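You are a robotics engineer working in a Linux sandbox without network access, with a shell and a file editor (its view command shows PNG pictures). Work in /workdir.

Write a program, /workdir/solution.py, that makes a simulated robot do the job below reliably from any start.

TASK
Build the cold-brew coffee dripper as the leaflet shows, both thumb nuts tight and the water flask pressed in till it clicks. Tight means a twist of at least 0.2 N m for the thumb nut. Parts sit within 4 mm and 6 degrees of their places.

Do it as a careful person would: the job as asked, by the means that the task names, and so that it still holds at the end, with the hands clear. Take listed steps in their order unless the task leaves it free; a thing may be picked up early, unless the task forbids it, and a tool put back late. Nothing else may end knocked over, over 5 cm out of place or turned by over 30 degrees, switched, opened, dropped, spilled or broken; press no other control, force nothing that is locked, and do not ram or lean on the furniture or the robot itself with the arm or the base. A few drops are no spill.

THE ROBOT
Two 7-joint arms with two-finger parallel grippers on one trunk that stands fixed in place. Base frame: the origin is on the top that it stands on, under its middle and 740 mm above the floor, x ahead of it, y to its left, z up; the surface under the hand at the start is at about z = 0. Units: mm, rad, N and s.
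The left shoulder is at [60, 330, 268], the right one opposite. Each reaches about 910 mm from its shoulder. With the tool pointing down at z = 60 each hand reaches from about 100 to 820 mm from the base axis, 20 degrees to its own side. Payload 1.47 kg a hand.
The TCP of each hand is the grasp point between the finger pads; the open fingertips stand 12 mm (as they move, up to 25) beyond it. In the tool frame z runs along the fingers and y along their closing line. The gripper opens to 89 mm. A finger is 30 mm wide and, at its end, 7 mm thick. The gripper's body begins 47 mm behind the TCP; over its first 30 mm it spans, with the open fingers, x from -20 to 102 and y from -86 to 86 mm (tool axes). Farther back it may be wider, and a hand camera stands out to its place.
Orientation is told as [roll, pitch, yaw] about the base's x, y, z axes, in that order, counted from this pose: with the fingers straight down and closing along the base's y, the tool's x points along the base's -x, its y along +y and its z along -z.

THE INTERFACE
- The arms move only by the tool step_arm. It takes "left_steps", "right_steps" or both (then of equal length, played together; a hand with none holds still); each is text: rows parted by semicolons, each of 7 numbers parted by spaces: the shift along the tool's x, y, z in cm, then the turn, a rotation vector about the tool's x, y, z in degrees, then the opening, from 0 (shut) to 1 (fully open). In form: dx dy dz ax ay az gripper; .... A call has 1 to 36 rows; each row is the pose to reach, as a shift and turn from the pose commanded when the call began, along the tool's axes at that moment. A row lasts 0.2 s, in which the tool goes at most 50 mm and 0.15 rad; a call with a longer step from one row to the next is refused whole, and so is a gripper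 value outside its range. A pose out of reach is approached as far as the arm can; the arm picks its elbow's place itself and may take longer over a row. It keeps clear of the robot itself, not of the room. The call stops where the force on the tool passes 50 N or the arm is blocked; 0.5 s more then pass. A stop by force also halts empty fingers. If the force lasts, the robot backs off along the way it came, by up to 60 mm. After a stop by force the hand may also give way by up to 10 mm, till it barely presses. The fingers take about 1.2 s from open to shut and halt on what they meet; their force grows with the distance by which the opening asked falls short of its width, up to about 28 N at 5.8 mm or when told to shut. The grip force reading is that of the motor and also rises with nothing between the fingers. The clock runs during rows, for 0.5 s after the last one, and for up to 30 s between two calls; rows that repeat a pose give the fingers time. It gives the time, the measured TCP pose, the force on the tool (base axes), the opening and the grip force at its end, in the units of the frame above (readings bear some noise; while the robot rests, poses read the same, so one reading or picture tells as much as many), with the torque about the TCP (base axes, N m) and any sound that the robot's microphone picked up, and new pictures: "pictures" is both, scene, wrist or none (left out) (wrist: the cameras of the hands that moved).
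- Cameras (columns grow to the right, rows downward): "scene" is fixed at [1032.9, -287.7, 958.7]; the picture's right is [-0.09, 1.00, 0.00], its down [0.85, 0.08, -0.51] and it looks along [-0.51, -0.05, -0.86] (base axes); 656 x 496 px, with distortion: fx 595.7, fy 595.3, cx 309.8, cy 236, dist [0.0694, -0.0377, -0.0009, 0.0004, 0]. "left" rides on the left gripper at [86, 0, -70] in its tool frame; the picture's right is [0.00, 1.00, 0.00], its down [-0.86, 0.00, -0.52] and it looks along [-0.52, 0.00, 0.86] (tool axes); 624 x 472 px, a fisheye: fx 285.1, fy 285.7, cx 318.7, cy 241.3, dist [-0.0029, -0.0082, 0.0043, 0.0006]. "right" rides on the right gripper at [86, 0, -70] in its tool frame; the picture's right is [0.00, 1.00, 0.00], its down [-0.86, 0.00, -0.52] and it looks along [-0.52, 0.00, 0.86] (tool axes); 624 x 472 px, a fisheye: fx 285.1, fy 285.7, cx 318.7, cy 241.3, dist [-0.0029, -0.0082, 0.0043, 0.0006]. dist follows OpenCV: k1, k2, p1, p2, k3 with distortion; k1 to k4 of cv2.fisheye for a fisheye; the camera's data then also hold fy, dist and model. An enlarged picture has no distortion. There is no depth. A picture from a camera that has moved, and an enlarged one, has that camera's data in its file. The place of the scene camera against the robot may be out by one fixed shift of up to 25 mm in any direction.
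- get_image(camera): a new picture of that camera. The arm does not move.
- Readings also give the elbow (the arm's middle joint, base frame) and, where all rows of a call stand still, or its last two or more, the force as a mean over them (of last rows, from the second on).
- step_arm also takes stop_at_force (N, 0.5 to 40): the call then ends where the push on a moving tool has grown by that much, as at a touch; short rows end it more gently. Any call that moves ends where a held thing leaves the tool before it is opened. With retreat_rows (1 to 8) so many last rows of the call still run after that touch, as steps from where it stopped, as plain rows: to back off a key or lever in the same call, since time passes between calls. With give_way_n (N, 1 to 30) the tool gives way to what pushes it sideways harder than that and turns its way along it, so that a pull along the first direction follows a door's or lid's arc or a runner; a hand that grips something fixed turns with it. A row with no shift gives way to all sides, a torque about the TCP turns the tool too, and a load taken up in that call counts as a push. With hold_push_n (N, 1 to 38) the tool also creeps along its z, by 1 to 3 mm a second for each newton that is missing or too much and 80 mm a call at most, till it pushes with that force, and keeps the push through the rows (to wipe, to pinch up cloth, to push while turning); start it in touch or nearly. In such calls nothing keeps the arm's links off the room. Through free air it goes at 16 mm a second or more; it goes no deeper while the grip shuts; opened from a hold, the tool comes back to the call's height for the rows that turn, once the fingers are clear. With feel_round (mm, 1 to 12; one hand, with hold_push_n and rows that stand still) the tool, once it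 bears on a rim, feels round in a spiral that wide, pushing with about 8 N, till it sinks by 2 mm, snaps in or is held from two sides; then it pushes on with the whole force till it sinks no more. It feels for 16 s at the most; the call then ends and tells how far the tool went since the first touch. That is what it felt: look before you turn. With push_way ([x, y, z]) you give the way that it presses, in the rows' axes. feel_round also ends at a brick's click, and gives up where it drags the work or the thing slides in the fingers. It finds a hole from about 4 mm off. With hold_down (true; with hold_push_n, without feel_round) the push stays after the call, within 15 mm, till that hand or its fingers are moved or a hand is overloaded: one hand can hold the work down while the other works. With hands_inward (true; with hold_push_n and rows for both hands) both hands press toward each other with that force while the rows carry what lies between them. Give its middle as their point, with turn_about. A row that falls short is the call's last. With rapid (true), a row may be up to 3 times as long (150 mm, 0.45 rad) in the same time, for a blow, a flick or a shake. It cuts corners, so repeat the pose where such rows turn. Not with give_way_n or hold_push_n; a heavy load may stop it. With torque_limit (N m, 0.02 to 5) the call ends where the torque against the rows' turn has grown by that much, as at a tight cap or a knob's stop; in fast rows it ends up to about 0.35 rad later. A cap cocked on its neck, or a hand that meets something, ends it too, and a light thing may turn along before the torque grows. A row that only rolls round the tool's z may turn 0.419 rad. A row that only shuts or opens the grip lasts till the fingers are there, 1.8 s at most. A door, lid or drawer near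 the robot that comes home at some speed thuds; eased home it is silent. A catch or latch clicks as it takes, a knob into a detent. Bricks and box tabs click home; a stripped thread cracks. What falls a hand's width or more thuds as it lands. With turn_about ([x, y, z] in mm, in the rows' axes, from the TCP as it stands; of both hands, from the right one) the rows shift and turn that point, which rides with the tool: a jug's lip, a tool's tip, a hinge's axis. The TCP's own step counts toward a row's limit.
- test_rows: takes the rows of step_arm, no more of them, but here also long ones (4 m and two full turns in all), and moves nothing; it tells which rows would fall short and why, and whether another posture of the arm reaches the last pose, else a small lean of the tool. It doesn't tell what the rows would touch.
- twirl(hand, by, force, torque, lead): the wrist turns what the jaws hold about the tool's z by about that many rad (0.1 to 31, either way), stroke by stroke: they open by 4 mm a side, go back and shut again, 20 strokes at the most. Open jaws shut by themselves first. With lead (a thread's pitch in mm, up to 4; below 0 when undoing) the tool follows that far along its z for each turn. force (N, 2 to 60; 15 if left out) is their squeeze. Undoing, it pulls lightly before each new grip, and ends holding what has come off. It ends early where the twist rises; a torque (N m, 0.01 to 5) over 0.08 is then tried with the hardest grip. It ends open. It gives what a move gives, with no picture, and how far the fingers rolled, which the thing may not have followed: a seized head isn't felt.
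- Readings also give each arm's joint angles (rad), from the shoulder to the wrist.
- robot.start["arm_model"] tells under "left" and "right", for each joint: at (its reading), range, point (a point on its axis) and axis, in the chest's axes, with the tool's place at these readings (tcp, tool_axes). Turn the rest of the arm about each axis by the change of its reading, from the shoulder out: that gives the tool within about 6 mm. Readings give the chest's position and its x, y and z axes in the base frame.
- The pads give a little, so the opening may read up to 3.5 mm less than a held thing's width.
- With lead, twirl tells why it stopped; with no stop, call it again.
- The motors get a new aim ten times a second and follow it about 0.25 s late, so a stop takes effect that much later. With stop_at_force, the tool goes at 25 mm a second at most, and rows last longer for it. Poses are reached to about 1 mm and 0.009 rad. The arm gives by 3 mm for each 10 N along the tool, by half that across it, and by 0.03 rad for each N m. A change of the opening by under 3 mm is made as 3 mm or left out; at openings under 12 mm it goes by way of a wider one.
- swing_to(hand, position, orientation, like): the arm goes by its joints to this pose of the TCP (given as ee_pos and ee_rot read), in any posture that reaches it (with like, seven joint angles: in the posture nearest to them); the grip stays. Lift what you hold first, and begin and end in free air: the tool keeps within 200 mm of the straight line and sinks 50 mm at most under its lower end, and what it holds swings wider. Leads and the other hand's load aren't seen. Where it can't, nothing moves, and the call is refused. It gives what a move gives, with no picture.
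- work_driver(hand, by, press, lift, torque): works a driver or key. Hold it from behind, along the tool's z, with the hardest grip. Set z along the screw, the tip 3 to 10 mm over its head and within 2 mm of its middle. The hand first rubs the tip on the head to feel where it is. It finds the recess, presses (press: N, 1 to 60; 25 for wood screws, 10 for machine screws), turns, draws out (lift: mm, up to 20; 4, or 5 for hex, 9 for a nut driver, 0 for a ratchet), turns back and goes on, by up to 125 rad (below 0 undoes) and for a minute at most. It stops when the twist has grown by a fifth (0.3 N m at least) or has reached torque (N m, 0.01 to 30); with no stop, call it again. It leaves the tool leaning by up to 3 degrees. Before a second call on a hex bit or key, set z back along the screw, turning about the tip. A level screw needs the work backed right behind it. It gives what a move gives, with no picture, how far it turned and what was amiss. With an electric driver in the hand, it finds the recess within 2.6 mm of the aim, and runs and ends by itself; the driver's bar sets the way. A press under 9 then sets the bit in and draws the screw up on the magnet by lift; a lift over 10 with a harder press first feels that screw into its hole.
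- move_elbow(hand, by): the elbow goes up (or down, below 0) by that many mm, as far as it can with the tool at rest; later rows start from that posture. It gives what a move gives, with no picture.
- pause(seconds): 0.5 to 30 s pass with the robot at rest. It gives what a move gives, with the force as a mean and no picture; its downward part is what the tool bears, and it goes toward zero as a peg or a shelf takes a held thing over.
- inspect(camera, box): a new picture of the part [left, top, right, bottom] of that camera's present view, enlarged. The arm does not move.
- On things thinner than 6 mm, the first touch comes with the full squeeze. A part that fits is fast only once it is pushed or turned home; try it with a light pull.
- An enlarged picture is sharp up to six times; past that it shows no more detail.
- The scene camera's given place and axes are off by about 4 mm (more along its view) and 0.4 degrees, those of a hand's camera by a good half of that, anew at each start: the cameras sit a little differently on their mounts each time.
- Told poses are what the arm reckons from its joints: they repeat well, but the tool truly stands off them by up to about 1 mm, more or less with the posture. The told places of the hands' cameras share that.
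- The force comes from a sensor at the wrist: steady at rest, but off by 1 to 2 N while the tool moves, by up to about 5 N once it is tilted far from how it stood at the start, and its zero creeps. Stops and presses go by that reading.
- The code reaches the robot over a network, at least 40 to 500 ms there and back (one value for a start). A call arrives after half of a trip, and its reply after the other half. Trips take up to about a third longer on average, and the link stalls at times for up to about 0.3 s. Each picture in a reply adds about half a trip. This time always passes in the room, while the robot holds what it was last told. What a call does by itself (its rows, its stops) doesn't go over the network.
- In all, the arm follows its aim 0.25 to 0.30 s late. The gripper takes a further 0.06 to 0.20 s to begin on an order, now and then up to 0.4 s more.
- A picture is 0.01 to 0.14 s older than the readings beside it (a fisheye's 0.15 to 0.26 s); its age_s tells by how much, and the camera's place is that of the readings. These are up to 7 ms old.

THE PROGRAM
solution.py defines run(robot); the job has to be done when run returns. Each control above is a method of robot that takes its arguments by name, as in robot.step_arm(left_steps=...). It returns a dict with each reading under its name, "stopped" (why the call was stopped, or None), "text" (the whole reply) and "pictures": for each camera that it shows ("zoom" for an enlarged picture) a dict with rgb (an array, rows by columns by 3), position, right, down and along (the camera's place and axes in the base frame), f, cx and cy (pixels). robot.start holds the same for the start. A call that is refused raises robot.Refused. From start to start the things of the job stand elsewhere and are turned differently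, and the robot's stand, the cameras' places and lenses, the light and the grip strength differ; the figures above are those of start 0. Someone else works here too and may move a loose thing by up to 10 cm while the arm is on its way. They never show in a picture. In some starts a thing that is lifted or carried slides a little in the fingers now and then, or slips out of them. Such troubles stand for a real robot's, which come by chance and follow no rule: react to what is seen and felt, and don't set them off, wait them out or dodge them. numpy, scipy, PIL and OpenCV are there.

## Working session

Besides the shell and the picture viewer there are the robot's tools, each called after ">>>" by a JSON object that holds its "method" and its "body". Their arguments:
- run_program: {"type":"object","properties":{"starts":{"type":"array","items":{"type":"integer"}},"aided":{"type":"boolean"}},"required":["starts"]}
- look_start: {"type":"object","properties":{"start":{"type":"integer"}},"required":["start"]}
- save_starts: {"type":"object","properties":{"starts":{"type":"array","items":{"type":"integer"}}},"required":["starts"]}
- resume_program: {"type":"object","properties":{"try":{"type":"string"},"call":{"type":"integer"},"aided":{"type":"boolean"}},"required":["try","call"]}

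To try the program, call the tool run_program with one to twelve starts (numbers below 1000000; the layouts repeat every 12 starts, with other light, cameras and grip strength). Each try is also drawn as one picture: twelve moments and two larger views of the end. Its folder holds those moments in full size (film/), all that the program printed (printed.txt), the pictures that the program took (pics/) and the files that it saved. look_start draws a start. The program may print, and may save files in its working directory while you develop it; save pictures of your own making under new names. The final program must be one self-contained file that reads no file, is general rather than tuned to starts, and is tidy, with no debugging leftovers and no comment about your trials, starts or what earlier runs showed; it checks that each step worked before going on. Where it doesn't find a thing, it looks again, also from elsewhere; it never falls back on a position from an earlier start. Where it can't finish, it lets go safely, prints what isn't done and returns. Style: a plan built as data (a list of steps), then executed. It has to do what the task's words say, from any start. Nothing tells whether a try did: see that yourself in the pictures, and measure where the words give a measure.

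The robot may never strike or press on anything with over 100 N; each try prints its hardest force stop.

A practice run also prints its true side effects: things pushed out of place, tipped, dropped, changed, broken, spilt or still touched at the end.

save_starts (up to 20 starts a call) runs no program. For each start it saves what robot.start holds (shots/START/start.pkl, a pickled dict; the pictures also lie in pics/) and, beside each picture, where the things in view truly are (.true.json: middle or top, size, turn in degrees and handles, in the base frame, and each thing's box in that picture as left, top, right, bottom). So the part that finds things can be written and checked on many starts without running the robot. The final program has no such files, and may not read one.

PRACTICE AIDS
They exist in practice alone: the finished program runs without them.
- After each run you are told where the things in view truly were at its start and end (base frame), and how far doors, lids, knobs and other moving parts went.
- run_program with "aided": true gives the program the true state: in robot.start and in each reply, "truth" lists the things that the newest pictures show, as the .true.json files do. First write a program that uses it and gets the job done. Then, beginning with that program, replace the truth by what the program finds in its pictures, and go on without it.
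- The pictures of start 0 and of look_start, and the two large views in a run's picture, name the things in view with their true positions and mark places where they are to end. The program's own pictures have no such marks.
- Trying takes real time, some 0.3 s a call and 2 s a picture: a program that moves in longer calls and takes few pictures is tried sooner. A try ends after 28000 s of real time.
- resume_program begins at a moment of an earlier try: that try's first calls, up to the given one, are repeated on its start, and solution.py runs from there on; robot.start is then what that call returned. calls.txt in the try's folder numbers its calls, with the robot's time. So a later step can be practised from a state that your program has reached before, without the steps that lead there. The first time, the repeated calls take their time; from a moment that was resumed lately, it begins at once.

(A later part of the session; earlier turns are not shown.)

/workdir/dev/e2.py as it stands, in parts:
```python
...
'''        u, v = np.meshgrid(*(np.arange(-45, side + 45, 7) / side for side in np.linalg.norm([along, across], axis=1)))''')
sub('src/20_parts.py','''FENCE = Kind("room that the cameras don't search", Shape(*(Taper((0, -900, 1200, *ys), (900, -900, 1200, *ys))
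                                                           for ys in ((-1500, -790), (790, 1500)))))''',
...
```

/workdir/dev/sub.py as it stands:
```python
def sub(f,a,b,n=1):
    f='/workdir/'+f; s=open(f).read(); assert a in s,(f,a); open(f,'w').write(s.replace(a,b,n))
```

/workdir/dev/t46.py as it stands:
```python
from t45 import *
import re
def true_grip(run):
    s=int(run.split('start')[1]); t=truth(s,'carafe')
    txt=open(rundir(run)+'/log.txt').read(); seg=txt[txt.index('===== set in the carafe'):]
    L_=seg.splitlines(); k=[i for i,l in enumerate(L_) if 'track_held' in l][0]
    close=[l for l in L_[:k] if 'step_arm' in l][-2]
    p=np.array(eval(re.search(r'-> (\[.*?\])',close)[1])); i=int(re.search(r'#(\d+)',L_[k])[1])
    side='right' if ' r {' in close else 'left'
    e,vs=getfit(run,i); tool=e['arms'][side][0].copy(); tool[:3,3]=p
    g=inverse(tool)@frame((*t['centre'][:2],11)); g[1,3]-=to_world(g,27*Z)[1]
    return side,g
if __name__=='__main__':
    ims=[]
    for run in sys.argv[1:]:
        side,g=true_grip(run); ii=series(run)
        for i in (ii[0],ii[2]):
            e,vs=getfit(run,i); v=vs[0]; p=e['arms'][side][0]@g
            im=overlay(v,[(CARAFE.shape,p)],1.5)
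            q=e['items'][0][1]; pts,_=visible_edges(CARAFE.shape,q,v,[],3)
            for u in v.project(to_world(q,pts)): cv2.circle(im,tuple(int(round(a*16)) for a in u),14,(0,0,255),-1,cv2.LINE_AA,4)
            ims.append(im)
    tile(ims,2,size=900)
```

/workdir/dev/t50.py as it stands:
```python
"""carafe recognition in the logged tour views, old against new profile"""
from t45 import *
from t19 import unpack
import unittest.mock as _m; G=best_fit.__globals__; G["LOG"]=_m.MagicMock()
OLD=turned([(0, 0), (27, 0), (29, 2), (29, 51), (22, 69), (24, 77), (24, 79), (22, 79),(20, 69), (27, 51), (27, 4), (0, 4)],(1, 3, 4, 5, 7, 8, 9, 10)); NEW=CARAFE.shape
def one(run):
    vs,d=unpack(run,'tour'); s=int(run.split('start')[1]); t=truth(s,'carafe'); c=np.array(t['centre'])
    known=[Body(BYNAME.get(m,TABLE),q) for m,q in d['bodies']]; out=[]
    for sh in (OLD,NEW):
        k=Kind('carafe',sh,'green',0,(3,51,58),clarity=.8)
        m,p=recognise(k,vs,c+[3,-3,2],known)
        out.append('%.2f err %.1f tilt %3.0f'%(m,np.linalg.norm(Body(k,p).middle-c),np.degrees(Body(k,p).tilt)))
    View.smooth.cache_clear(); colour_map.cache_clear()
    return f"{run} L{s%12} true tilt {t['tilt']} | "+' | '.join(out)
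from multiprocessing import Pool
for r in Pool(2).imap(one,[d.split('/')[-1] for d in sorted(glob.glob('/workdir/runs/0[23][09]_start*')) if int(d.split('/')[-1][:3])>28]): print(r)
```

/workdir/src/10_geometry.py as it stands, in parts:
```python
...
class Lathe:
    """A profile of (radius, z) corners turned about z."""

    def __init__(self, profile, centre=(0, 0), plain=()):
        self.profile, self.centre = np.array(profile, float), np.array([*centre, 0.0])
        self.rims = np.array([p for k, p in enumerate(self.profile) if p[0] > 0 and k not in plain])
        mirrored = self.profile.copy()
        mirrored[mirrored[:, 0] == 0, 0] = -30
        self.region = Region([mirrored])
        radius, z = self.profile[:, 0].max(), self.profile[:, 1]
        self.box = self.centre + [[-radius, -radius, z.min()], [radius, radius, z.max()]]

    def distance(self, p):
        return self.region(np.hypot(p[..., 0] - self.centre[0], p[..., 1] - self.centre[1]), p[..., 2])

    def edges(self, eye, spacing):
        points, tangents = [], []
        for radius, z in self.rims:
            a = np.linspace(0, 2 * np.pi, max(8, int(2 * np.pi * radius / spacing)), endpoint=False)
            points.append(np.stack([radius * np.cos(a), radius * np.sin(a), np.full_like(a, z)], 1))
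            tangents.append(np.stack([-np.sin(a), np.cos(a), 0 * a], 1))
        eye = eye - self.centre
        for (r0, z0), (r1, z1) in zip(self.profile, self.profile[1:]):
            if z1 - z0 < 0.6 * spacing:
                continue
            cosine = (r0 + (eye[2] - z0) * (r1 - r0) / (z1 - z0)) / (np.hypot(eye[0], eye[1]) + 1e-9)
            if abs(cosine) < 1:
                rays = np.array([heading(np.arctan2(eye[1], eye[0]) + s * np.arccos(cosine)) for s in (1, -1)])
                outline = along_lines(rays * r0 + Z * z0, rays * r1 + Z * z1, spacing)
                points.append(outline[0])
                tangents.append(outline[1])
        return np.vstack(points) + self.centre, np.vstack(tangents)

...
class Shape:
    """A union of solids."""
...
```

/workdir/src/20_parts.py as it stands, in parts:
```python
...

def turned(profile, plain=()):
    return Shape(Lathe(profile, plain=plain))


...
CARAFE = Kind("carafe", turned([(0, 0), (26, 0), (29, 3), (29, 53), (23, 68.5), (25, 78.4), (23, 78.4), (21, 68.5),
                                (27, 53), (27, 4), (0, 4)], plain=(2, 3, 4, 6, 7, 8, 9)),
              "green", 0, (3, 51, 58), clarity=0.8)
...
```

```bash
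cd /workdir/dev && time python3 t49.py "{'new':([(0,0),(26,0),(29,3),(29,53),(23,68.5),(25,78.4),(23,78.4),(21,68.5),(27,53),(27,4),(0,4)],(2,3,4,6,7,8,9),()),'v5':([(0,0),(26,0),(29,3),(29,53),(23,68.5),(25,78.4),(23,78.4),(21,68.5),(27,53),(27,4),(0,4)],(2,3,4,6,7,8,9),(2,3,4,6,7,8,9)),'v3':([(0,0),(26,0),(29,3),(29,53),(23,68.5),(25,78.4),(23,78.4),(21,68.5),(27,53),(27,4),(0,4)],(2,3,4,6,7,8,9),(2,3)),'v6':([(0,0),(26,0),(29,3),(29,53),(23,68.5),(25,78.4),(23,78.4),(21,68.5),(27,53),(27,4),(0,4)],(1,2,3,4,6,7,8,9),(1,2,3,4,6,7,8,9))}"
```

```text
16 24 24
new      held mean [-0.002 -0.157 -0.264  0.033  0.187  0.83 ] sd [0.842 0.228 0.725 0.195 0.448 0.024]
         table mean [ 0.429  0.424  0.087  0.199 -1.145  0.781] sd [1.526 0.567 0.579 0.434 1.427 0.04 ]
         exam mean [0.65  0.073 0.847] max [1.635 0.967 0.917] min [ 0.168 -1.104  0.719]
         verify mean [ 1.335 -0.142  0.17   0.897] max [2.535 0.719 0.357 0.934] min [ 0.11  -0.854  0.052  0.857]
v5       held mean [ 0.398 -0.25  -0.246 -0.021 -0.144  0.807] sd [1.762 0.475 0.707 0.404 1.045 0.036]
         table mean [ 0.594  0.422  0.152  0.163 -0.441  0.758] sd [1.162 0.5   0.641 0.264 1.181 0.045]
         exam mean [ 0.576 -0.036  0.894] max [1.614 1.062 0.946] min [ 0.097 -1.235  0.793]
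         verify mean [ 1.395 -0.122  0.144  0.89 ] max [2.412 0.754 0.415 0.922] min [ 0.171 -0.962  0.005  0.848]
v3       held mean [ 0.105 -0.117 -0.26   0.068  0.106  0.812] sd [0.959 0.226 0.714 0.191 0.418 0.03 ]
         table mean [ 0.602  0.398  0.109  0.146 -0.791  0.77 ] sd [1.169 0.507 0.667 0.271 1.406 0.04 ]
         exam mean [ 0.589 -0.133  0.891] max [1.635 0.585 0.936] min [ 0.084 -1.18   0.804]
         verify mean [ 1.408 -0.186  0.133  0.905] max [2.342 0.62  0.339 0.936] min [ 0.123 -0.881  0.047  0.862]
v6       held mean [ 0.252 -0.217 -0.1    0.001  0.165  0.81 ] sd [1.322 0.346 0.801 0.306 0.477 0.031]
         table mean [ 0.526  0.462  0.106  0.203 -0.613  0.759] sd [1.383 0.519 0.628 0.26  1.422 0.047]
         exam mean [ 0.576 -0.038  0.897] max [1.604 1.062 0.946] min [ 0.097 -1.235  0.822]
         verify mean [ 1.395 -0.122  0.144  0.89 ] max [2.412 0.754 0.415 0.922] min [ 0.171 -0.962  0.005  0.848]
real	2m7.028s
user	3m46.631s
sys	0m3.749s
```

```bash
cd /workdir/dev && cat > /tmp/e.py <<'E'
from sub import *
sub('src/10_geometry.py','''    """A profile of (radius, z) corners turned about z."""

    def __init__(self, profile, centre=(0, 0), plain=()):
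        self.profile, self.centre = np.array(profile, float), np.array([*centre, 0.0])
        self.rims = np.array([p for k, p in enumerate(self.profile) if p[0] > 0 and k not in plain])
''','''    """A profile of (radius, z) corners turned about z. Plain corners don't show, rounded ones on the outline alone."""

    def __init__(self, profile, centre=(0, 0), plain=(), rounded=()):
        self.profile, self.centre, self.rounded = np.array(profile, float), np.array([*centre, 0.0]), rounded
        self.rims = np.array([p for k, p in enumerate(self.profile) if p[0] > 0 and k not in plain + rounded])
''')
sub('src/10_geometry.py','''        points, tangents = [], []
        for radius, z in self.rims:
            a = np.linspace(0, 2 * np.pi, max(8, int(2 * np.pi * radius / spacing)), endpoint=False)
            points.append(np.stack([radius * np.cos(a), radius * np.sin(a), np.full_like(a, z)], 1))
            tangents.append(np.stack([-np.sin(a), np.cos(a), 0 * a], 1))
        eye = eye - self.centre
''','''        points, tangents, eye = [], [], eye - self.centre
        for (radius, z), k in [*((rim, None) for rim in self.rims), *((self.profile[k], k) for k in self.rounded)]:
            a = np.linspace(0, 2 * np.pi, max(8, int(2 * np.pi * radius / spacing)), endpoint=False)
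            rays = np.stack([np.cos(a), np.sin(a), 0 * a], 1)
            if k:
                facing = [(rays @ eye - radius) * dz - (eye[2] - z) * dr
                          for dr, dz in np.diff(self.profile[k - 1:k + 2], axis=0)]
                rays = rays[facing[0] * facing[1] < 0]
            points.append(rays * radius + z * Z)
            tangents.append(np.cross(Z, rays))
''')
sub('src/20_parts.py','''def turned(profile, plain=()):
    return Shape(Lathe(profile, plain=plain))''','''def turned(profile, plain=(), rounded=()):
    return Shape(Lathe(profile, plain=plain, rounded=rounded))''')
sub('src/20_parts.py','''plain=(2, 3, 4, 6, 7, 8, 9)),''','''plain=(4, 6, 7, 8, 9), rounded=(2, 3)),''')
E
PYTHONPATH=. python3 /tmp/e.py && cd .. && ./build.sh dev/log.py && cd dev && time python3 t50.py; cat t15b.sh
```

```text
2598 solution.py
029_start84 L0 true tilt 13 | 0.73 err 2.0 tilt   4 | 0.83 err 2.0 tilt  14
029_start85 L1 true tilt 17 | 0.93 err 1.4 tilt  16 | 0.98 err 1.0 tilt  17
029_start86 L2 true tilt 0 | 0.81 err 2.2 tilt   1 | 0.82 err 1.3 tilt   0
029_start87 L3 true tilt 0 | 0.90 err 1.5 tilt   1 | 0.92 err 2.3 tilt   0
029_start88 L4 true tilt 14 | 0.74 err 1.3 tilt   1 | 0.75 err 1.4 tilt   2
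029_start89 L5 true tilt 92 | 0.85 err 2.4 tilt  93 | 0.88 err 1.6 tilt  94
029_start90 L6 true tilt 0 | 0.99 err 1.2 tilt   1 | 0.94 err 1.4 tilt   2
029_start91 L7 true tilt 0 | 0.84 err 1.5 tilt   1 | 0.86 err 1.9 tilt   1
029_start92 L8 true tilt 15 | 0.93 err 1.3 tilt  14 | 0.83 err 2.8 tilt  13
029_start93 L9 true tilt 7 | 0.95 err 2.0 tilt   6 | 0.90 err 2.3 tilt   9
029_start94 L10 true tilt 0 | 0.89 err 0.7 tilt   1 | 0.96 err 1.3 tilt   0
029_start95 L11 true tilt 15 | 0.97 err 0.9 tilt  15 | 1.02 err 1.3 tilt  17
030_start100 L4 true tilt 14 | 0.70 err 2.5 tilt   2 | 0.89 err 1.9 tilt  14
030_start101 L5 true tilt 92 | 0.85 err 3.9 tilt  94 | 0.75 err 4.7 tilt  94
030_start102 L6 true tilt 0 | 0.84 err 1.9 tilt   1 | 0.88 err 1.7 tilt   3
030_start103 L7 true tilt 0 | 0.89 err 1.2 tilt   1 | 0.91 err 0.9 tilt   1
030_start104 L8 true tilt 15 | 0.80 err 3.2 tilt   9 | 0.90 err 2.4 tilt  16
030_start105 L9 true tilt 7 | 0.77 err 5.0 tilt   2 | 0.90 err 0.8 tilt   7
030_start106 L10 true tilt 0 | 0.92 err 1.0 tilt   1 | 0.94 err 1.3 tilt   0
030_start93 L9 true tilt 7 | 0.84 err 1.5 tilt   2 | 0.81 err 0.8 tilt   1
030_start96 L0 true tilt 13 | 0.86 err 2.1 tilt   8 | 0.84 err 2.7 tilt  12
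030_start97 L1 true tilt 17 | 0.94 err 0.9 tilt  17 | 0.94 err 1.8 tilt  19
030_start98 L2 true tilt 0 | 0.81 err 2.1 tilt   1 | 0.75 err 2.0 tilt   0
030_start99 L3 true tilt 0 | 0.81 err 1.2 tilt   1 | 0.87 err 0.8 tilt   0
#!/bin/sh
cd /workdir/dev; python3 t15.py "$@" 2>&1 | uniq | cut -c1-600
real	0m43.068s
user	1m22.642s
sys	0m0.625s
```

```bash
cd /workdir && time dev/t15b.sh 1 5 | tail -30
```

```text
1 left 0 swings 62 left-arm 1 38s relays 1 
5 left 0 swings 86 left-arm 1 58s relays 1 OVERHANG 10.00 carafe
real	0m58.885s
user	1m36.151s
sys	0m0.159s
```

```bash
cd /workdir && grep -n "OVERHANG" -B12 -A3 dev/fake.py dev/t15.py | head -60; grep -n "def resting_places" -A32 src/50_planning.py
```

```text
dev/t15.py-23-        b.planner.shunned[1:]=[Body(BEYOND,board.pose)]
dev/t15.py-24-        for a in b.rig.arms.values(): a.calibrated=True
dev/t15.py-25-    b.scout.survey=survey
dev/t15.py-26-    for n in ('track','track_held','track_dripper','examine'): setattr(b.scout,n,lambda *a:True)
dev/t15.py-27-    b.scout.seek=lambda kind,poses,near:b.bodies.append(Body(kind,poses[0]))
dev/t15.py-28-    b.rig.close_up=lambda *a:1
dev/t15.py-29-    def descend(arm,seat,gate):
dev/t15.py-30-        st=next((x for x in PLAN if x not in b.done)); rest=getattr(st,'rest',0) if gate else (-2 if arm.held.tilt>1 else 0)
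dev/t15.py-31-        b.rig.step(arm,[shifted(arm.pose,(rest-height_over(arm,seat))*Z)])
dev/t15.py-32-    b.hands.descend=descend
dev/t15.py-33-    left=b.carry_out()
dev/t15.py-34-    sw=[l for l in LOG.lines if 'swing_to' in l]
dev/t15.py:35:    return f"{s} left {len(left)} swings {len(sw)} left-arm {sum('swing_to l' in l for l in sw)} {time.time()-t0:.0f}s relays {sum(l.startswith('RELAY') for l in LOG.lines)} "+' | '.join(l[:400] for l in LOG.lines if l.startswith(('SETBACK','NOWAY','OVERHANG')))
dev/t15.py-36-if __name__=='__main__':
dev/t15.py-37-    from multiprocessing import Pool
dev/t15.py-38-    for r in Pool(2).imap(one,[int(a) for a in sys.argv[1:]]): print(r)
269:    def resting_places(self, body, attitude, lift):
270-        """Seats over free spots of the board, lift mm clear of it, for a part that has an attitude but for its yaw."""
271-        grid = itertools.product(range(-300, 301, 20), range(-110, 111, 20), [BOARD_TOP])
272-        spots = to_world(self.one(BOARD).pose, list(grid))
273-        standing = [other for other in self.obstacles(body) if other.kind not in (BOARD, TABLE)]
274-        room = np.min([gaps(spots + Z * z, standing, 110) for z in (5, 60, 130)], 0)
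275-        merits = room - np.abs(np.linalg.norm(spots - SHOULDER["right"] * [1, 1, 0], axis=1) - 450) / 8
276-        seats = []
277-        for _ in range(3):
278-            spot = spots[np.argmax(merits)]
279-            merits[np.linalg.norm(spots - spot, axis=1) < 120] = -np.inf
280-            for yaw in np.arange(0, 2 * np.pi, np.pi / 2 if attitude[2, 2] < 1 or body.kind.folds else 7):
281-                axes = spin(2, yaw) @ attitude
282-                lowest = ((body.shape.corners - body.shape.middle) @ axes[2]).min()
283-                seats.append(Seat(frame(spot - axes @ body.shape.middle + (lift - lowest) * Z, axes)))
284-        return seats
285-
286-    def swing_gaps(self, arm, joints):
287-        """Clearance of an arm, its hand and its load in each posture."""
288-        poses, others = tool_pose(arm.side, joints), self.obstacles()
289-        room = hand_gaps(poses, arm.gap, others, 3) - 1
290-        if arm.held:
291-            room = np.minimum(room, load_gaps(poses, arm.held.kind, arm.grip, others))
292-        return np.minimum(room, self.arm_gaps(arm.side, joints, False) + ROOMY - 2)
293-
294-    def retreat(self, arm, gap):
295-        """The tool poses along the roomiest straight way on which a hand gets room to swing, and to open to a gap."""
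296-        others, back, ways = self.obstacles(), -arm.pose[:3, 2], []
297-        for direction in (Z, unit(Z + back), back):
298-            poses = np.array([shifted(arm.pose, direction * way) for way in np.arange(0, 201, 10)])
299-            room = np.minimum(hand_gaps(poses, arm.gap, others), np.maximum(hand_gaps(poses, gap, others), 0))
300-            if arm.held:
301-                room = np.minimum(room, load_gaps(poses, arm.held.kind, arm.grip, others))
```

```bash
cd /workdir && grep -n "OVERHANG" -B22 -A8 src/*.py | head -80
```

```text
src/50_planning.py-342-        for extra in self.waypoints(arm, goal):
src/50_planning.py-343-            extra = extra[(joint_room(extra).min(1) > 0.2) & (strain(arm.side, extra) < 9)]
src/50_planning.py-344-            if len(extra):
src/50_planning.py-345-                clear = (self.swing_gaps(arm, extra) > margin + 3) & (self.overhang(arm, extra) < overhang)
src/50_planning.py-346-                nodes += list(extra[clear])
src/50_planning.py-347-            lengths = np.abs(np.array(nodes)[:, None] - nodes) @ JOINT_LEVERS + 150
src/50_planning.py-348-            for _ in range(40):
src/50_planning.py-349-                for pair in blocked:
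src/50_planning.py-350-                    lengths[pair] = np.inf
src/50_planning.py-351-                before = csgraph.dijkstra(lengths, indices=0, return_predecessors=True)[1]
src/50_planning.py-352-                if before[1] < 0:
src/50_planning.py-353-                    break
src/50_planning.py-354-                path = [1]
src/50_planning.py-355-                while path[0]:
src/50_planning.py-356-                    path.insert(0, before[path[0]])
src/50_planning.py-357-                for a, b in zip(path, path[1:]):
src/50_planning.py-358-                    if (a, b) not in free and not self.can_swing(arm, nodes[a], nodes[b], margin, overhang):
src/50_planning.py-359-                        blocked.add((a, b))
src/50_planning.py-360-                        break
src/50_planning.py-361-                    free.add((a, b))
src/50_planning.py-362-                else:
src/50_planning.py-363-                    return [nodes[k] for k in path[1:]]
src/50_planning.py:364:        arm.held and LOG.say("OVERHANG", leeway, arm.held.kind.name)  #DEV
src/50_planning.py-365-        return self.route(arm, goal, direct, margin, np.inf) if arm.held and leeway < np.inf else None
src/50_planning.py-366-
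src/50_planning.py-367-    def vantage(self, arm, point, distance, rise, bearing, ignored=()):
src/50_planning.py-368-        """The posture from which the hand's camera sees a point as nearly as it can from the wished direction."""
src/50_planning.py-369-        options = []
src/50_planning.py-370-        for farther, steeper, aside, roll in itertools.product((0, 50, 110), (0, 0.25, -0.25),
src/50_planning.py-371-                                                               np.radians(range(-180, 180, 30)), (0, -0.8, 0.8)):
src/50_planning.py-372-            toward = heading(bearing + aside, min(rise + steeper, 1.5))
```

>>> {"method": "run_program", "body": {"starts": [107,108,109,110,111,112,113,114,115,116,117,118]}}

```text
start 107: the program ran to its end; ended at 1583 s after 644 calls; force stops 0; side effects: none; picture: runs/031_start107/film.png
truly, at the start (base frame, mm): stepped post middle [438.0, -184.0, 27.0], turned 56.0 degrees; stepped post middle [484.0, -138.0, 27.0], turned 56.0 degrees; small carafe middle [105.0, -212.0, 45.0], turned 21.0 degrees; wide shelf middle [509.0, -396.0, 24.0], turned -135.0 degrees; grounds glass middle [279.0, -110.0, 46.0], turned -125.0 degrees; drip sieve middle [368.0, 11.0, 31.0], turned 165.0 degrees; narrow shelf middle [587.0, -474.0, 24.0], turned -135.0 degrees; drip valve middle [135.0, 67.0, 17.0], turned 49.0 degrees; flask lid middle [79.0, -106.0, 26.0], turned -17.0 degrees; thumb nut middle [693.0, -492.0, 8.0], turned -125.0 degrees; thumb nut middle [620.0, -567.0, 8.0], turned -145.0 degrees; water flask middle [191.0, -309.0, 32.0], turned -149.0 degrees; dripper plinth middle [354.0, -269.0, 30.0], turned 135.0 degrees; dripper leaflet middle [349.0, -678.0, 133.0], turned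 147.0 degrees; dripper parts board middle [396.0, -226.0, 20.0], turned 135.0 degrees
truly, at the end (base frame, mm): stepped post middle [407.0, -322.0, 142.0], turned -137.0 degrees; stepped post middle [301.0, -216.0, 142.0], turned -137.0 degrees; small carafe middle [354.0, -269.0, 84.0], turned 48.0 degrees; wide shelf middle [354.0, -268.0, 146.0], turned 135.0 degrees; grounds glass middle [353.0, -269.0, 164.0], turned -155.0 degrees; drip sieve middle [354.0, -268.0, 194.0], turned 135.0 degrees; narrow shelf middle [354.0, -269.0, 246.0], turned -44.0 degrees; drip valve middle [354.0, -269.0, 246.0], turned 132.0 degrees; flask lid middle [355.0, -268.0, 348.0], turned -92.0 degrees; thumb nut middle [301.0, -216.0, 259.0], turned -106.0 degrees; thumb nut middle [407.0, -322.0, 259.0], turned -120.0 degrees; water flask middle [354.0, -269.0, 298.0], turned -128.0 degrees; water filter funnel middle [-28.0, -933.0, 339.0], turned -135.0 degrees; filter jug middle [-10.0, -915.0, 235.0], turned -135.0 degrees; dripper leaflet middle [349.0, -678.0, 133.0], turned 147.0 degrees
tighten the second nut: the second nut didn't take the twist
The dripper is built.

start 108: the program ran to its end; ended at 1509 s after 561 calls; force stops 0; side effects: none; picture: runs/031_start108/film.png
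truly, at the start (base frame, mm): stepped post middle [438.0, -184.0, 27.0], turned 51.0 degrees; stepped post middle [484.0, -138.0, 27.0], turned 51.0 degrees; small carafe middle [196.0, -309.0, 44.0], turned 161.0 degrees; wide shelf middle [509.0, -396.0, 24.0], turned -135.0 degrees; grounds glass middle [225.0, -95.0, 46.0], turned 175.0 degrees; drip sieve middle [378.0, 0.0, 31.0], turned -56.0 degrees; narrow shelf middle [587.0, -474.0, 24.0], turned -135.0 degrees; drip valve middle [170.0, -218.0, 34.0], turned -98.0 degrees; flask lid middle [77.0, -112.0, 26.0], turned 15.0 degrees; thumb nut middle [709.0, -375.0, 19.0], turned -100.0 degrees; thumb nut middle [697.0, -249.0, 8.0], turned 62.0 degrees; water flask middle [200.0, 70.0, 40.0], turned -165.0 degrees; dripper leaflet middle [377.0, -683.0, 133.0], turned 137.0 degrees; dripper parts board middle [396.0, -226.0, 20.0], turned 135.0 degrees; dripper plinth middle [354.0, -269.0, 30.0], turned 135.0 degrees
truly, at the end (base frame, mm): stepped post middle [301.0, -216.0, 142.0], turned -137.0 degrees; stepped post middle [407.0, -322.0, 142.0], turned -137.0 degrees; small carafe middle [354.0, -268.0, 84.0], turned -124.0 degrees; wide shelf middle [354.0, -268.0, 146.0], turned 135.0 degrees; grounds glass middle [354.0, -268.0, 164.0], turned 130.0 degrees; drip sieve middle [354.0, -268.0, 194.0], turned -85.0 degrees; narrow shelf middle [353.0, -269.0, 246.0], turned -45.0 degrees; drip valve middle [354.0, -269.0, 246.0], turned 7.0 degrees; flask lid middle [354.0, -270.0, 348.0], turned -166.0 degrees; thumb nut middle [407.0, -322.0, 259.0], turned -109.0 degrees; thumb nut middle [301.0, -216.0, 259.0], turned 51.0 degrees; water flask middle [354.0, -269.0, 298.0], turned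 4.0 degrees; water filter funnel middle [-28.0, -933.0, 339.0], turned -135.0 degrees; filter jug middle [-10.0, -915.0, 235.0], turned -135.0 degrees; dripper leaflet middle [377.0, -683.0, 133.0], turned 137.0 degrees
set in the lid: the right arm finds no way
The dripper is built.

start 109: the program ran to its end; ended at 1424 s after 611 calls; force stops 0; side effects: none; picture: runs/031_start109/film.png
truly, at the start (base frame, mm): stepped post middle [438.0, -184.0, 27.0], turned 51.0 degrees; stepped post middle [484.0, -138.0, 27.0], turned 51.0 degrees; small carafe middle [127.0, -230.0, 45.0], turned -125.0 degrees; wide shelf middle [509.0, -396.0, 24.0], turned -135.0 degrees; grounds glass middle [262.0, -85.0, 46.0], turned 135.0 degrees; drip sieve middle [185.0, -153.0, 31.0], turned -174.0 degrees; narrow shelf middle [587.0, -474.0, 24.0], turned -135.0 degrees; drip valve middle [246.0, 11.0, 34.0], turned -59.0 degrees; flask lid middle [113.0, -85.0, 26.0], turned 135.0 degrees; thumb nut middle [450.0, -21.0, 8.0], turned 45.0 degrees; thumb nut middle [629.0, -232.0, 19.0], turned 2.0 degrees; water flask middle [328.0, -30.0, 40.0], turned 175.0 degrees; dripper leaflet middle [402.0, -713.0, 133.0], turned 140.0 degrees; dripper parts board middle [396.0, -226.0, 20.0], turned 135.0 degrees; dripper plinth middle [354.0, -269.0, 30.0], turned 135.0 degrees
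truly, at the end (base frame, mm): stepped post middle [301.0, -216.0, 142.0], turned -137.0 degrees; stepped post middle [407.0, -322.0, 142.0], turned -138.0 degrees; small carafe middle [354.0, -268.0, 84.0], turned -154.0 degrees; wide shelf middle [353.0, -269.0, 146.0], turned 135.0 degrees; grounds glass middle [353.0, -269.0, 164.0], turned 105.0 degrees; drip sieve middle [355.0, -269.0, 194.0], turned -159.0 degrees; narrow shelf middle [354.0, -268.0, 246.0], turned -45.0 degrees; drip valve middle [354.0, -268.0, 246.0], turned -89.0 degrees; flask lid middle [354.0, -269.0, 348.0], turned 75.0 degrees; thumb nut middle [407.0, -322.0, 259.0], turned 48.0 degrees; thumb nut middle [301.0, -216.0, 259.0], turned 37.0 degrees; water flask middle [354.0, -268.0, 298.0], turned 26.0 degrees; filter jug middle [-10.0, -915.0, 235.0], turned -135.0 degrees; dripper leaflet middle [402.0, -713.0, 133.0], turned 140.0 degrees
set in the first nut: the thumb nut isn't where it was
The dripper is built.

start 110: the program ran to its end; ended at 1385 s after 550 calls; force stops 0; side effects: none; picture: runs/031_start110/film.png
truly, at the start (base frame, mm): stepped post middle [438.0, -184.0, 27.0], turned 52.0 degrees; stepped post middle [484.0, -138.0, 27.0], turned 52.0 degrees; small carafe middle [83.0, -130.0, 50.0], turned 120.0 degrees; wide shelf middle [509.0, -396.0, 24.0], turned -135.0 degrees; grounds glass middle [203.0, 93.0, 46.0], turned 11.0 degrees; drip sieve middle [456.0, -26.0, 27.0], turned -176.0 degrees; narrow shelf middle [587.0, -474.0, 24.0], turned -135.0 degrees; drip valve middle [356.0, 85.0, 17.0], turned 23.0 degrees; flask lid middle [148.0, -45.0, 26.0], turned 82.0 degrees; thumb nut middle [371.0, -424.0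, 19.0], turned -159.0 degrees; thumb nut middle [718.0, -284.0, 8.0], turned -159.0 degrees; water flask middle [178.0, -292.0, 32.0], turned -112.0 degrees; dripper leaflet middle [388.0, -686.0, 133.0], turned 137.0 degrees; dripper parts board middle [396.0, -226.0, 20.0], turned 135.0 degrees; dripper plinth middle [354.0, -269.0, 30.0], turned 135.0 degrees
truly, at the end (base frame, mm): stepped post middle [301.0, -216.0, 142.0], turned -135.0 degrees; stepped post middle [407.0, -322.0, 142.0], turned -137.0 degrees; small carafe middle [353.0, -269.0, 84.0], turned 153.0 degrees; wide shelf middle [354.0, -269.0, 146.0], turned 135.0 degrees; grounds glass middle [355.0, -269.0, 164.0], turned -64.0 degrees; drip sieve middle [356.0, -269.0, 194.0], turned 156.0 degrees; narrow shelf middle [355.0, -269.0, 246.0], turned -45.0 degrees; drip valve middle [355.0, -270.0, 246.0], turned -111.0 degrees; flask lid middle [355.0, -270.0, 348.0], turned 36.0 degrees; thumb nut middle [301.0, -216.0, 259.0], turned -146.0 degrees; thumb nut middle [407.0, -322.0, 259.0], turned -168.0 degrees; water flask middle [355.0, -270.0, 298.0], turned -176.0 degrees; filter jug middle [-10.0, -915.0, 235.0], turned -135.0 degrees; dripper leaflet middle [388.0, -686.0, 133.0], turned 137.0 degrees
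The dripper is built.

start 111: the program ran to its end; ended at 1434 s after 564 calls; force stops 0; side effects: none; picture: runs/031_start111/film.png
truly, at the start (base frame, mm): stepped post middle [438.0, -184.0, 27.0], turned 53.0 degrees; stepped post middle [484.0, -138.0, 27.0], turned 53.0 degrees; small carafe middle [165.0, -144.0, 50.0], turned -52.0 degrees; wide shelf middle [509.0, -396.0, 24.0], turned -135.0 degrees; grounds glass middle [334.0, -28.0, 46.0], turned 79.0 degrees; drip sieve middle [403.0, 32.0, 26.0], turned 128.0 degrees; narrow shelf middle [587.0, -474.0, 24.0], turned -135.0 degrees; drip valve middle [91.0, -181.0, 23.0], turned -117.0 degrees; flask lid middle [185.0, 123.0, 20.0], turned -166.0 degrees; thumb nut middle [704.0, -268.0, 8.0], turned 178.0 degrees; thumb nut middle [516.0, -89.0, 11.0], turned 130.0 degrees; water flask middle [208.0, -67.0, 40.0], turned 134.0 degrees; dripper leaflet middle [376.0, -657.0, 133.0], turned 135.0 degrees; dripper plinth middle [354.0, -269.0, 30.0], turned 135.0 degrees; dripper parts board middle [396.0, -226.0, 20.0], turned 135.0 degrees
truly, at the end (base frame, mm): stepped post middle [407.0, -322.0, 142.0], turned -137.0 degrees; stepped post middle [301.0, -216.0, 142.0], turned -136.0 degrees; small carafe middle [354.0, -269.0, 84.0], turned -26.0 degrees; wide shelf middle [354.0, -269.0, 146.0], turned 135.0 degrees; grounds glass middle [355.0, -268.0, 164.0], turned 22.0 degrees; drip sieve middle [356.0, -267.0, 194.0], turned 99.0 degrees; narrow shelf middle [354.0, -269.0, 246.0], turned -44.0 degrees; drip valve middle [354.0, -269.0, 246.0], turned -71.0 degrees; flask lid middle [354.0, -268.0, 348.0], turned 132.0 degrees; thumb nut middle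 [301.0, -216.0, 259.0], turned -178.0 degrees; thumb nut middle [407.0, -322.0, 259.0], turned 89.0 degrees; water flask middle [354.0, -269.0, 298.0], turned 72.0 degrees; water filter funnel middle [-28.0, -933.0, 339.0], turned -135.0 degrees; filter jug middle [-10.0, -915.0, 235.0], turned -135.0 degrees; dripper leaflet middle [376.0, -657.0, 133.0], turned 135.0 degrees
The dripper is built.

start 112: the program ran to its end; ended at 1515 s after 592 calls; force stops 0; side effects: none; picture: runs/031_start112/film.png
truly, at the start (base frame, mm): stepped post middle [438.0, -184.0, 27.0], turned 57.0 degrees; stepped post middle [484.0, -138.0, 27.0], turned 57.0 degrees; small carafe middle [116.0, -227.0, 44.0], turned -127.0 degrees; wide shelf middle [509.0, -396.0, 24.0], turned -135.0 degrees; grounds glass middle [274.0, -109.0, 46.0], turned -136.0 degrees; drip sieve middle [368.0, 2.0, 31.0], turned -92.0 degrees; narrow shelf middle [587.0, -474.0, 24.0], turned -135.0 degrees; drip valve middle [177.0, 117.0, 23.0], turned 128.0 degrees; flask lid middle [113.0, -85.0, 26.0], turned 135.0 degrees; thumb nut middle [708.0, -371.0, 19.0], turned -97.0 degrees; thumb nut middle [714.0, -457.0, 8.0], turned 50.0 degrees; water flask middle [197.0, -146.0, 40.0], turned -146.0 degrees; dripper leaflet middle [404.0, -712.0, 133.0], turned 123.0 degrees; dripper plinth middle [354.0, -269.0, 30.0], turned 135.0 degrees; dripper parts board middle [396.0, -226.0, 20.0], turned 135.0 degrees
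truly, at the end (base frame, mm): stepped post middle [300.0, -215.0, 142.0], turned -137.0 degrees; stepped post middle [407.0, -322.0, 142.0], turned -138.0 degrees; small carafe middle [354.0, -268.0, 84.0], turned -158.0 degrees; wide shelf middle [354.0, -269.0, 146.0], turned 135.0 degrees; grounds glass middle [354.0, -269.0, 164.0], turned -151.0 degrees; drip sieve middle [354.0, -267.0, 194.0], turned -122.0 degrees; narrow shelf middle [354.0, -268.0, 246.0], turned -45.0 degrees; drip valve middle [355.0, -268.0, 246.0], turned 53.0 degrees; flask lid middle [354.0, -268.0, 348.0], turned 75.0 degrees; thumb nut middle [300.0, -215.0, 259.0], turned -93.0 degrees; thumb nut middle [407.0, -321.0, 259.0], turned 146.0 degrees; water flask middle [355.0, -268.0, 298.0], turned 67.0 degrees; filter jug middle [-10.0, -915.0, 235.0], turned -135.0 degrees; dripper leaflet middle [404.0, -712.0, 133.0], turned 123.0 degrees
set in the first nut: the thumb nut isn't where it was
The dripper is built.

start 113: the program ran to its end; ended at 1755 s after 721 calls; force stops 0; side effects: none; picture: runs/031_start113/film.png
truly, at the start (base frame, mm): stepped post middle [438.0, -184.0, 27.0], turned 48.0 degrees; stepped post middle [484.0, -138.0, 27.0], turned 48.0 degrees; small carafe middle [190.0, -343.0, 28.0], turned -36.0 degrees; wide shelf middle [509.0, -396.0, 24.0], turned -135.0 degrees; grounds glass middle [284.0, -90.0, 46.0], turned 23.0 degrees; drip sieve middle [160.0, 96.0, 25.0], turned -120.0 degrees; narrow shelf middle [587.0, -474.0, 24.0], turned -135.0 degrees; drip valve middle [204.0, 48.0, 28.0], turned 110.0 degrees; flask lid middle [88.0, -186.0, 21.0], turned -43.0 degrees; thumb nut middle [474.0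, -68.0, 19.0], turned 70.0 degrees; thumb nut middle [343.0, -407.0, 19.0], turned -152.0 degrees; water flask middle [134.0, 13.0, 40.0], turned 144.0 degrees; dripper leaflet middle [355.0, -697.0, 133.0], turned 121.0 degrees; dripper parts board middle [396.0, -226.0, 20.0], turned 135.0 degrees; dripper plinth middle [354.0, -269.0, 30.0], turned 135.0 degrees
truly, at the end (base frame, mm): stepped post middle [301.0, -216.0, 142.0], turned -136.0 degrees; stepped post middle [406.0, -321.0, 142.0], turned -137.0 degrees; small carafe middle [355.0, -269.0, 84.0], turned -8.0 degrees; wide shelf middle [354.0, -268.0, 146.0], turned 135.0 degrees; grounds glass middle [355.0, -268.0, 164.0], turned -6.0 degrees; drip sieve middle [356.0, -267.0, 194.0], turned -43.0 degrees; narrow shelf middle [355.0, -268.0, 246.0], turned -45.0 degrees; drip valve middle [354.0, -268.0, 246.0], turned -153.0 degrees; flask lid middle [354.0, -268.0, 348.0], turned 1.0 degrees; thumb nut middle [301.0, -216.0, 259.0], turned 30.0 degrees; thumb nut middle [406.0, -321.0, 259.0], turned -148.0 degrees; water flask middle [354.0, -268.0, 298.0], turned 109.0 degrees; water filter funnel middle [-28.0, -933.0, 339.0], turned -135.0 degrees; filter jug middle [-10.0, -915.0, 235.0], turned -135.0 degrees; dripper leaflet middle [355.0, -697.0, 133.0], turned 121.0 degrees
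set in the carafe: the carafe isn't where it was
set in the carafe: the right arm finds no way
set in the carafe: the right arm finds no way
set in the carafe: the right arm finds no way
set in the carafe: the right arm finds no way
The dripper is built.

start 114: the program ran to its end; ended at 1474 s after 629 calls; force stops 0; side effects: none; picture: runs/031_start114/film.png
truly, at the start (base frame, mm): stepped post middle [438.0, -184.0, 27.0], turned 48.0 degrees; stepped post middle [484.0, -138.0, 27.0], turned 48.0 degrees; small carafe middle [365.0, -20.0, 50.0], turned 44.0 degrees; wide shelf middle [509.0, -396.0, 24.0], turned -135.0 degrees; grounds glass middle [246.0, -96.0, 46.0], turned -102.0 degrees; drip sieve middle [211.0, 93.0, 31.0], turned -66.0 degrees; narrow shelf middle [587.0, -474.0, 24.0], turned -135.0 degrees; drip valve middle [120.0, -72.0, 34.0], turned -10.0 degrees; flask lid middle [71.0, -160.0, 22.0], turned -39.0 degrees; thumb nut middle [646.0, -245.0, 19.0], turned -39.0 degrees; thumb nut middle [712.0, -287.0, 12.0], turned 155.0 degrees; water flask middle [167.0, -241.0, 40.0], turned -116.0 degrees; dripper leaflet middle [440.0, -704.0, 133.0], turned 137.0 degrees; dripper parts board middle [396.0, -226.0, 20.0], turned 135.0 degrees; dripper plinth middle [354.0, -269.0, 30.0], turned 135.0 degrees
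truly, at the end (base frame, mm): stepped post middle [407.0, -322.0, 142.0], turned -138.0 degrees; stepped post middle [301.0, -215.0, 142.0], turned -137.0 degrees; small carafe middle [354.0, -269.0, 84.0], turned 89.0 degrees; wide shelf middle [354.0, -269.0, 146.0], turned 135.0 degrees; grounds glass middle [355.0, -269.0, 164.0], turned -147.0 degrees; drip sieve middle [356.0, -268.0, 194.0], turned -126.0 degrees; narrow shelf middle [354.0, -269.0, 246.0], turned -44.0 degrees; drip valve middle [355.0, -269.0, 246.0], turned -10.0 degrees; flask lid middle [355.0, -270.0, 348.0], turned 36.0 degrees; thumb nut middle [301.0, -215.0, 259.0], turned -50.0 degrees; thumb nut middle [407.0, -322.0, 259.0], turned -73.0 degrees; water flask middle [355.0, -269.0, 298.0], turned 72.0 degrees; water filter funnel middle [-28.0, -933.0, 339.0], turned -135.0 degrees; filter jug middle [-10.0, -915.0, 235.0], turned -135.0 degrees
set in the flask: the flask isn't where it was
set in the flask: the right arm finds no way
The dripper is built.

start 115: the program ran to its end; ended at 1485 s after 573 calls; force stops 0; side effects: none; picture: runs/031_start115/film.png
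truly, at the start (base frame, mm): stepped post middle [438.0, -184.0, 27.0], turned 50.0 degrees; stepped post middle [484.0, -138.0, 27.0], turned 50.0 degrees; small carafe middle [208.0, -191.0, 50.0], turned 4.0 degrees; wide shelf middle [509.0, -396.0, 24.0], turned -135.0 degrees; grounds glass middle [262.0, -49.0, 46.0], turned 153.0 degrees; drip sieve middle [126.0, -122.0, 31.0], turned -61.0 degrees; narrow shelf middle [587.0, -474.0, 24.0], turned -135.0 degrees; drip valve middle [173.0, 101.0, 23.0], turned -108.0 degrees; flask lid middle [98.0, -206.0, 17.0], turned 50.0 degrees; thumb nut middle [586.0, -156.0, 8.0], turned -168.0 degrees; thumb nut middle [627.0, -201.0, 11.0], turned 152.0 degrees; water flask middle [123.0, 7.0, 40.0], turned -89.0 degrees; dripper plinth middle [354.0, -269.0, 30.0], turned 135.0 degrees; dripper leaflet middle [392.0, -665.0, 133.0], turned 137.0 degrees; dripper parts board middle [396.0, -226.0, 20.0], turned 135.0 degrees
truly, at the end (base frame, mm): stepped post middle [406.0, -321.0, 142.0], turned -137.0 degrees; stepped post middle [301.0, -216.0, 142.0], turned -136.0 degrees; small carafe middle [354.0, -268.0, 84.0], turned -41.0 degrees; wide shelf middle [354.0, -269.0, 146.0], turned 135.0 degrees; grounds glass middle [354.0, -268.0, 164.0], turned 108.0 degrees; drip sieve middle [355.0, -268.0, 194.0], turned -46.0 degrees; narrow shelf middle [354.0, -269.0, 246.0], turned -45.0 degrees; drip valve middle [354.0, -268.0, 246.0], turned 177.0 degrees; flask lid middle [354.0, -268.0, 348.0], turned 95.0 degrees; thumb nut middle [406.0, -321.0, 259.0], turned -179.0 degrees; thumb nut middle [301.0, -216.0, 259.0], turned 143.0 degrees; water flask middle [354.0, -268.0, 298.0], turned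 149.0 degrees; water filter funnel middle [-28.0, -933.0, 339.0], turned -135.0 degrees; filter jug middle [-10.0, -915.0, 235.0], turned -135.0 degrees; dripper leaflet middle [392.0, -665.0, 133.0], turned 137.0 degrees
set in the flask: the flask has moved
The dripper is built.

start 116: the program ran to its end; ended at 1524 s after 591 calls; force stops 0; side effects: none; picture: runs/031_start116/film.png
truly, at the start (base frame, mm): stepped post middle [438.0, -184.0, 27.0], turned 53.0 degrees; stepped post middle [484.0, -138.0, 27.0], turned 53.0 degrees; small carafe middle [178.0, -286.0, 45.0], turned -22.0 degrees; wide shelf middle [509.0, -396.0, 24.0], turned -135.0 degrees; grounds glass middle [234.0, -169.0, 46.0], turned 165.0 degrees; drip sieve middle [130.0, 48.0, 27.0], turned 14.0 degrees; narrow shelf middle [587.0, -474.0, 24.0], turned -135.0 degrees; drip valve middle [83.0, -175.0, 23.0], turned 176.0 degrees; flask lid middle [212.0, 96.0, 26.0], turned 147.0 degrees; thumb nut middle [507.0, -81.0, 11.0], turned 122.0 degrees; thumb nut middle [767.0, -332.0, 8.0], turned 25.0 degrees; water flask middle [250.0, 9.0, 40.0], turned -169.0 degrees; dripper plinth middle [354.0, -269.0, 30.0], turned 135.0 degrees; dripper parts board middle [396.0, -226.0, 20.0], turned 135.0 degrees; dripper leaflet middle [368.0, -650.0, 133.0], turned 144.0 degrees
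truly, at the end (base frame, mm): stepped post middle [301.0, -216.0, 142.0], turned -137.0 degrees; stepped post middle [407.0, -321.0, 142.0], turned -137.0 degrees; small carafe middle [353.0, -269.0, 84.0], turned 55.0 degrees; wide shelf middle [354.0, -268.0, 146.0], turned 135.0 degrees; grounds glass middle [355.0, -268.0, 164.0], turned -179.0 degrees; drip sieve middle [356.0, -267.0, 194.0], turned 55.0 degrees; narrow shelf middle [354.0, -268.0, 246.0], turned -45.0 degrees; drip valve middle [355.0, -268.0, 246.0], turned -124.0 degrees; flask lid middle [355.0, -268.0, 348.0], turned 104.0 degrees; thumb nut middle [407.0, -321.0, 259.0], turned 75.0 degrees; thumb nut middle [301.0, -216.0, 259.0], turned 37.0 degrees; water flask middle [355.0, -268.0, 298.0], turned 63.0 degrees; water filter funnel middle [-28.0, -933.0, 339.0], turned -135.0 degrees; filter jug middle [-10.0, -915.0, 235.0], turned -135.0 degrees; dripper leaflet middle [368.0, -650.0, 133.0], turned 144.0 degrees
set in the grounds glass: the grounds glass slipped out of the fingers
The dripper is built.

start 117: the program ran to its end; ended at 1680 s after 690 calls; force stops 0; side effects: none; picture: runs/031_start117/film.png
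truly, at the start (base frame, mm): stepped post middle [438.0, -184.0, 27.0], turned 55.0 degrees; stepped post middle [484.0, -138.0, 27.0], turned 55.0 degrees; small carafe middle [137.0, -255.0, 42.0], turned -99.0 degrees; wide shelf middle [509.0, -396.0, 24.0], turned -135.0 degrees; grounds glass middle [157.0, 156.0, 28.0], turned 46.0 degrees; drip sieve middle [340.0, 29.0, 31.0], turned 12.0 degrees; narrow shelf middle [587.0, -474.0, 24.0], turned -135.0 degrees; drip valve middle [255.0, 9.0, 34.0], turned -139.0 degrees; flask lid middle [78.0, -183.0, 20.0], turned -169.0 degrees; thumb nut middle [774.0, -427.0, 8.0], turned 11.0 degrees; thumb nut middle [607.0, -149.0, 8.0], turned 83.0 degrees; water flask middle [306.0, -76.0, 40.0], turned -53.0 degrees; dripper parts board middle [396.0, -226.0, 20.0], turned 135.0 degrees; dripper plinth middle [354.0, -269.0, 30.0], turned 135.0 degrees
truly, at the end (base frame, mm): stepped post middle [406.0, -322.0, 142.0], turned -137.0 degrees; stepped post middle [301.0, -216.0, 142.0], turned -137.0 degrees; small carafe middle [355.0, -268.0, 84.0], turned -100.0 degrees; wide shelf middle [354.0, -269.0, 146.0], turned 135.0 degrees; grounds glass middle [354.0, -269.0, 164.0], turned -133.0 degrees; drip sieve middle [355.0, -268.0, 194.0], turned -32.0 degrees; narrow shelf middle [354.0, -268.0, 246.0], turned -45.0 degrees; drip valve middle [355.0, -268.0, 246.0], turned 161.0 degrees; flask lid middle [354.0, -268.0, 348.0], turned -154.0 degrees; thumb nut middle [406.0, -321.0, 259.0], turned -5.0 degrees; thumb nut middle [301.0, -216.0, 259.0], turned -166.0 degrees; water flask middle [355.0, -268.0, 298.0], turned 95.0 degrees; water filter funnel middle [-28.0, -933.0, 339.0], turned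 -135.0 degrees; dripper leaflet middle [348.0, -666.0, 133.0], turned 140.0 degrees; filter jug middle [-10.0, -915.0, 235.0], turned -135.0 degrees
The dripper is built.

start 118: the program ran to its end; ended at 1607 s after 574 calls; force stops 0; side effects: none; picture: runs/031_start118/film.png
truly, at the start (base frame, mm): stepped post middle [438.0, -184.0, 27.0], turned 58.0 degrees; stepped post middle [484.0, -138.0, 27.0], turned 58.0 degrees; small carafe middle [210.0, -170.0, 50.0], turned -126.0 degrees; wide shelf middle [509.0, -396.0, 24.0], turned -135.0 degrees; grounds glass middle [331.0, 0.0, 46.0], turned -36.0 degrees; drip sieve middle [172.0, 92.0, 27.0], turned -72.0 degrees; narrow shelf middle [587.0, -474.0, 24.0], turned -135.0 degrees; drip valve middle [330.0, 96.0, 23.0], turned -34.0 degrees; flask lid middle [163.0, -252.0, 22.0], turned 40.0 degrees; thumb nut middle [673.0, -348.0, 19.0], turned -8.0 degrees; thumb nut middle [722.0, -411.0, 19.0], turned 24.0 degrees; water flask middle [117.0, -101.0, 40.0], turned 134.0 degrees; dripper leaflet middle [343.0, -680.0, 133.0], turned 135.0 degrees; dripper plinth middle [354.0, -269.0, 30.0], turned 135.0 degrees; dripper parts board middle [396.0, -226.0, 20.0], turned 135.0 degrees
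truly, at the end (base frame, mm): stepped post middle [301.0, -216.0, 142.0], turned -137.0 degrees; stepped post middle [406.0, -322.0, 142.0], turned -137.0 degrees; small carafe middle [353.0, -268.0, 84.0], turned -156.0 degrees; wide shelf middle [354.0, -269.0, 146.0], turned 135.0 degrees; grounds glass middle [354.0, -269.0, 164.0], turned -81.0 degrees; drip sieve middle [356.0, -269.0, 194.0], turned 19.0 degrees; narrow shelf middle [354.0, -269.0, 246.0], turned -45.0 degrees; drip valve middle [355.0, -268.0, 246.0], turned 37.0 degrees; flask lid middle [355.0, -267.0, 348.0], turned 101.0 degrees; thumb nut middle [301.0, -216.0, 259.0], turned -2.0 degrees; thumb nut middle [406.0, -321.0, 259.0], turned 29.0 degrees; water flask middle [355.0, -268.0, 298.0], turned 106.0 degrees; water filter funnel middle [-28.0, -933.0, 339.0], turned -135.0 degrees; dripper leaflet middle [343.0, -680.0, 133.0], turned 135.0 degrees; filter jug middle [-10.0, -915.0, 235.0], turned -135.0 degrees
The dripper is built.
```

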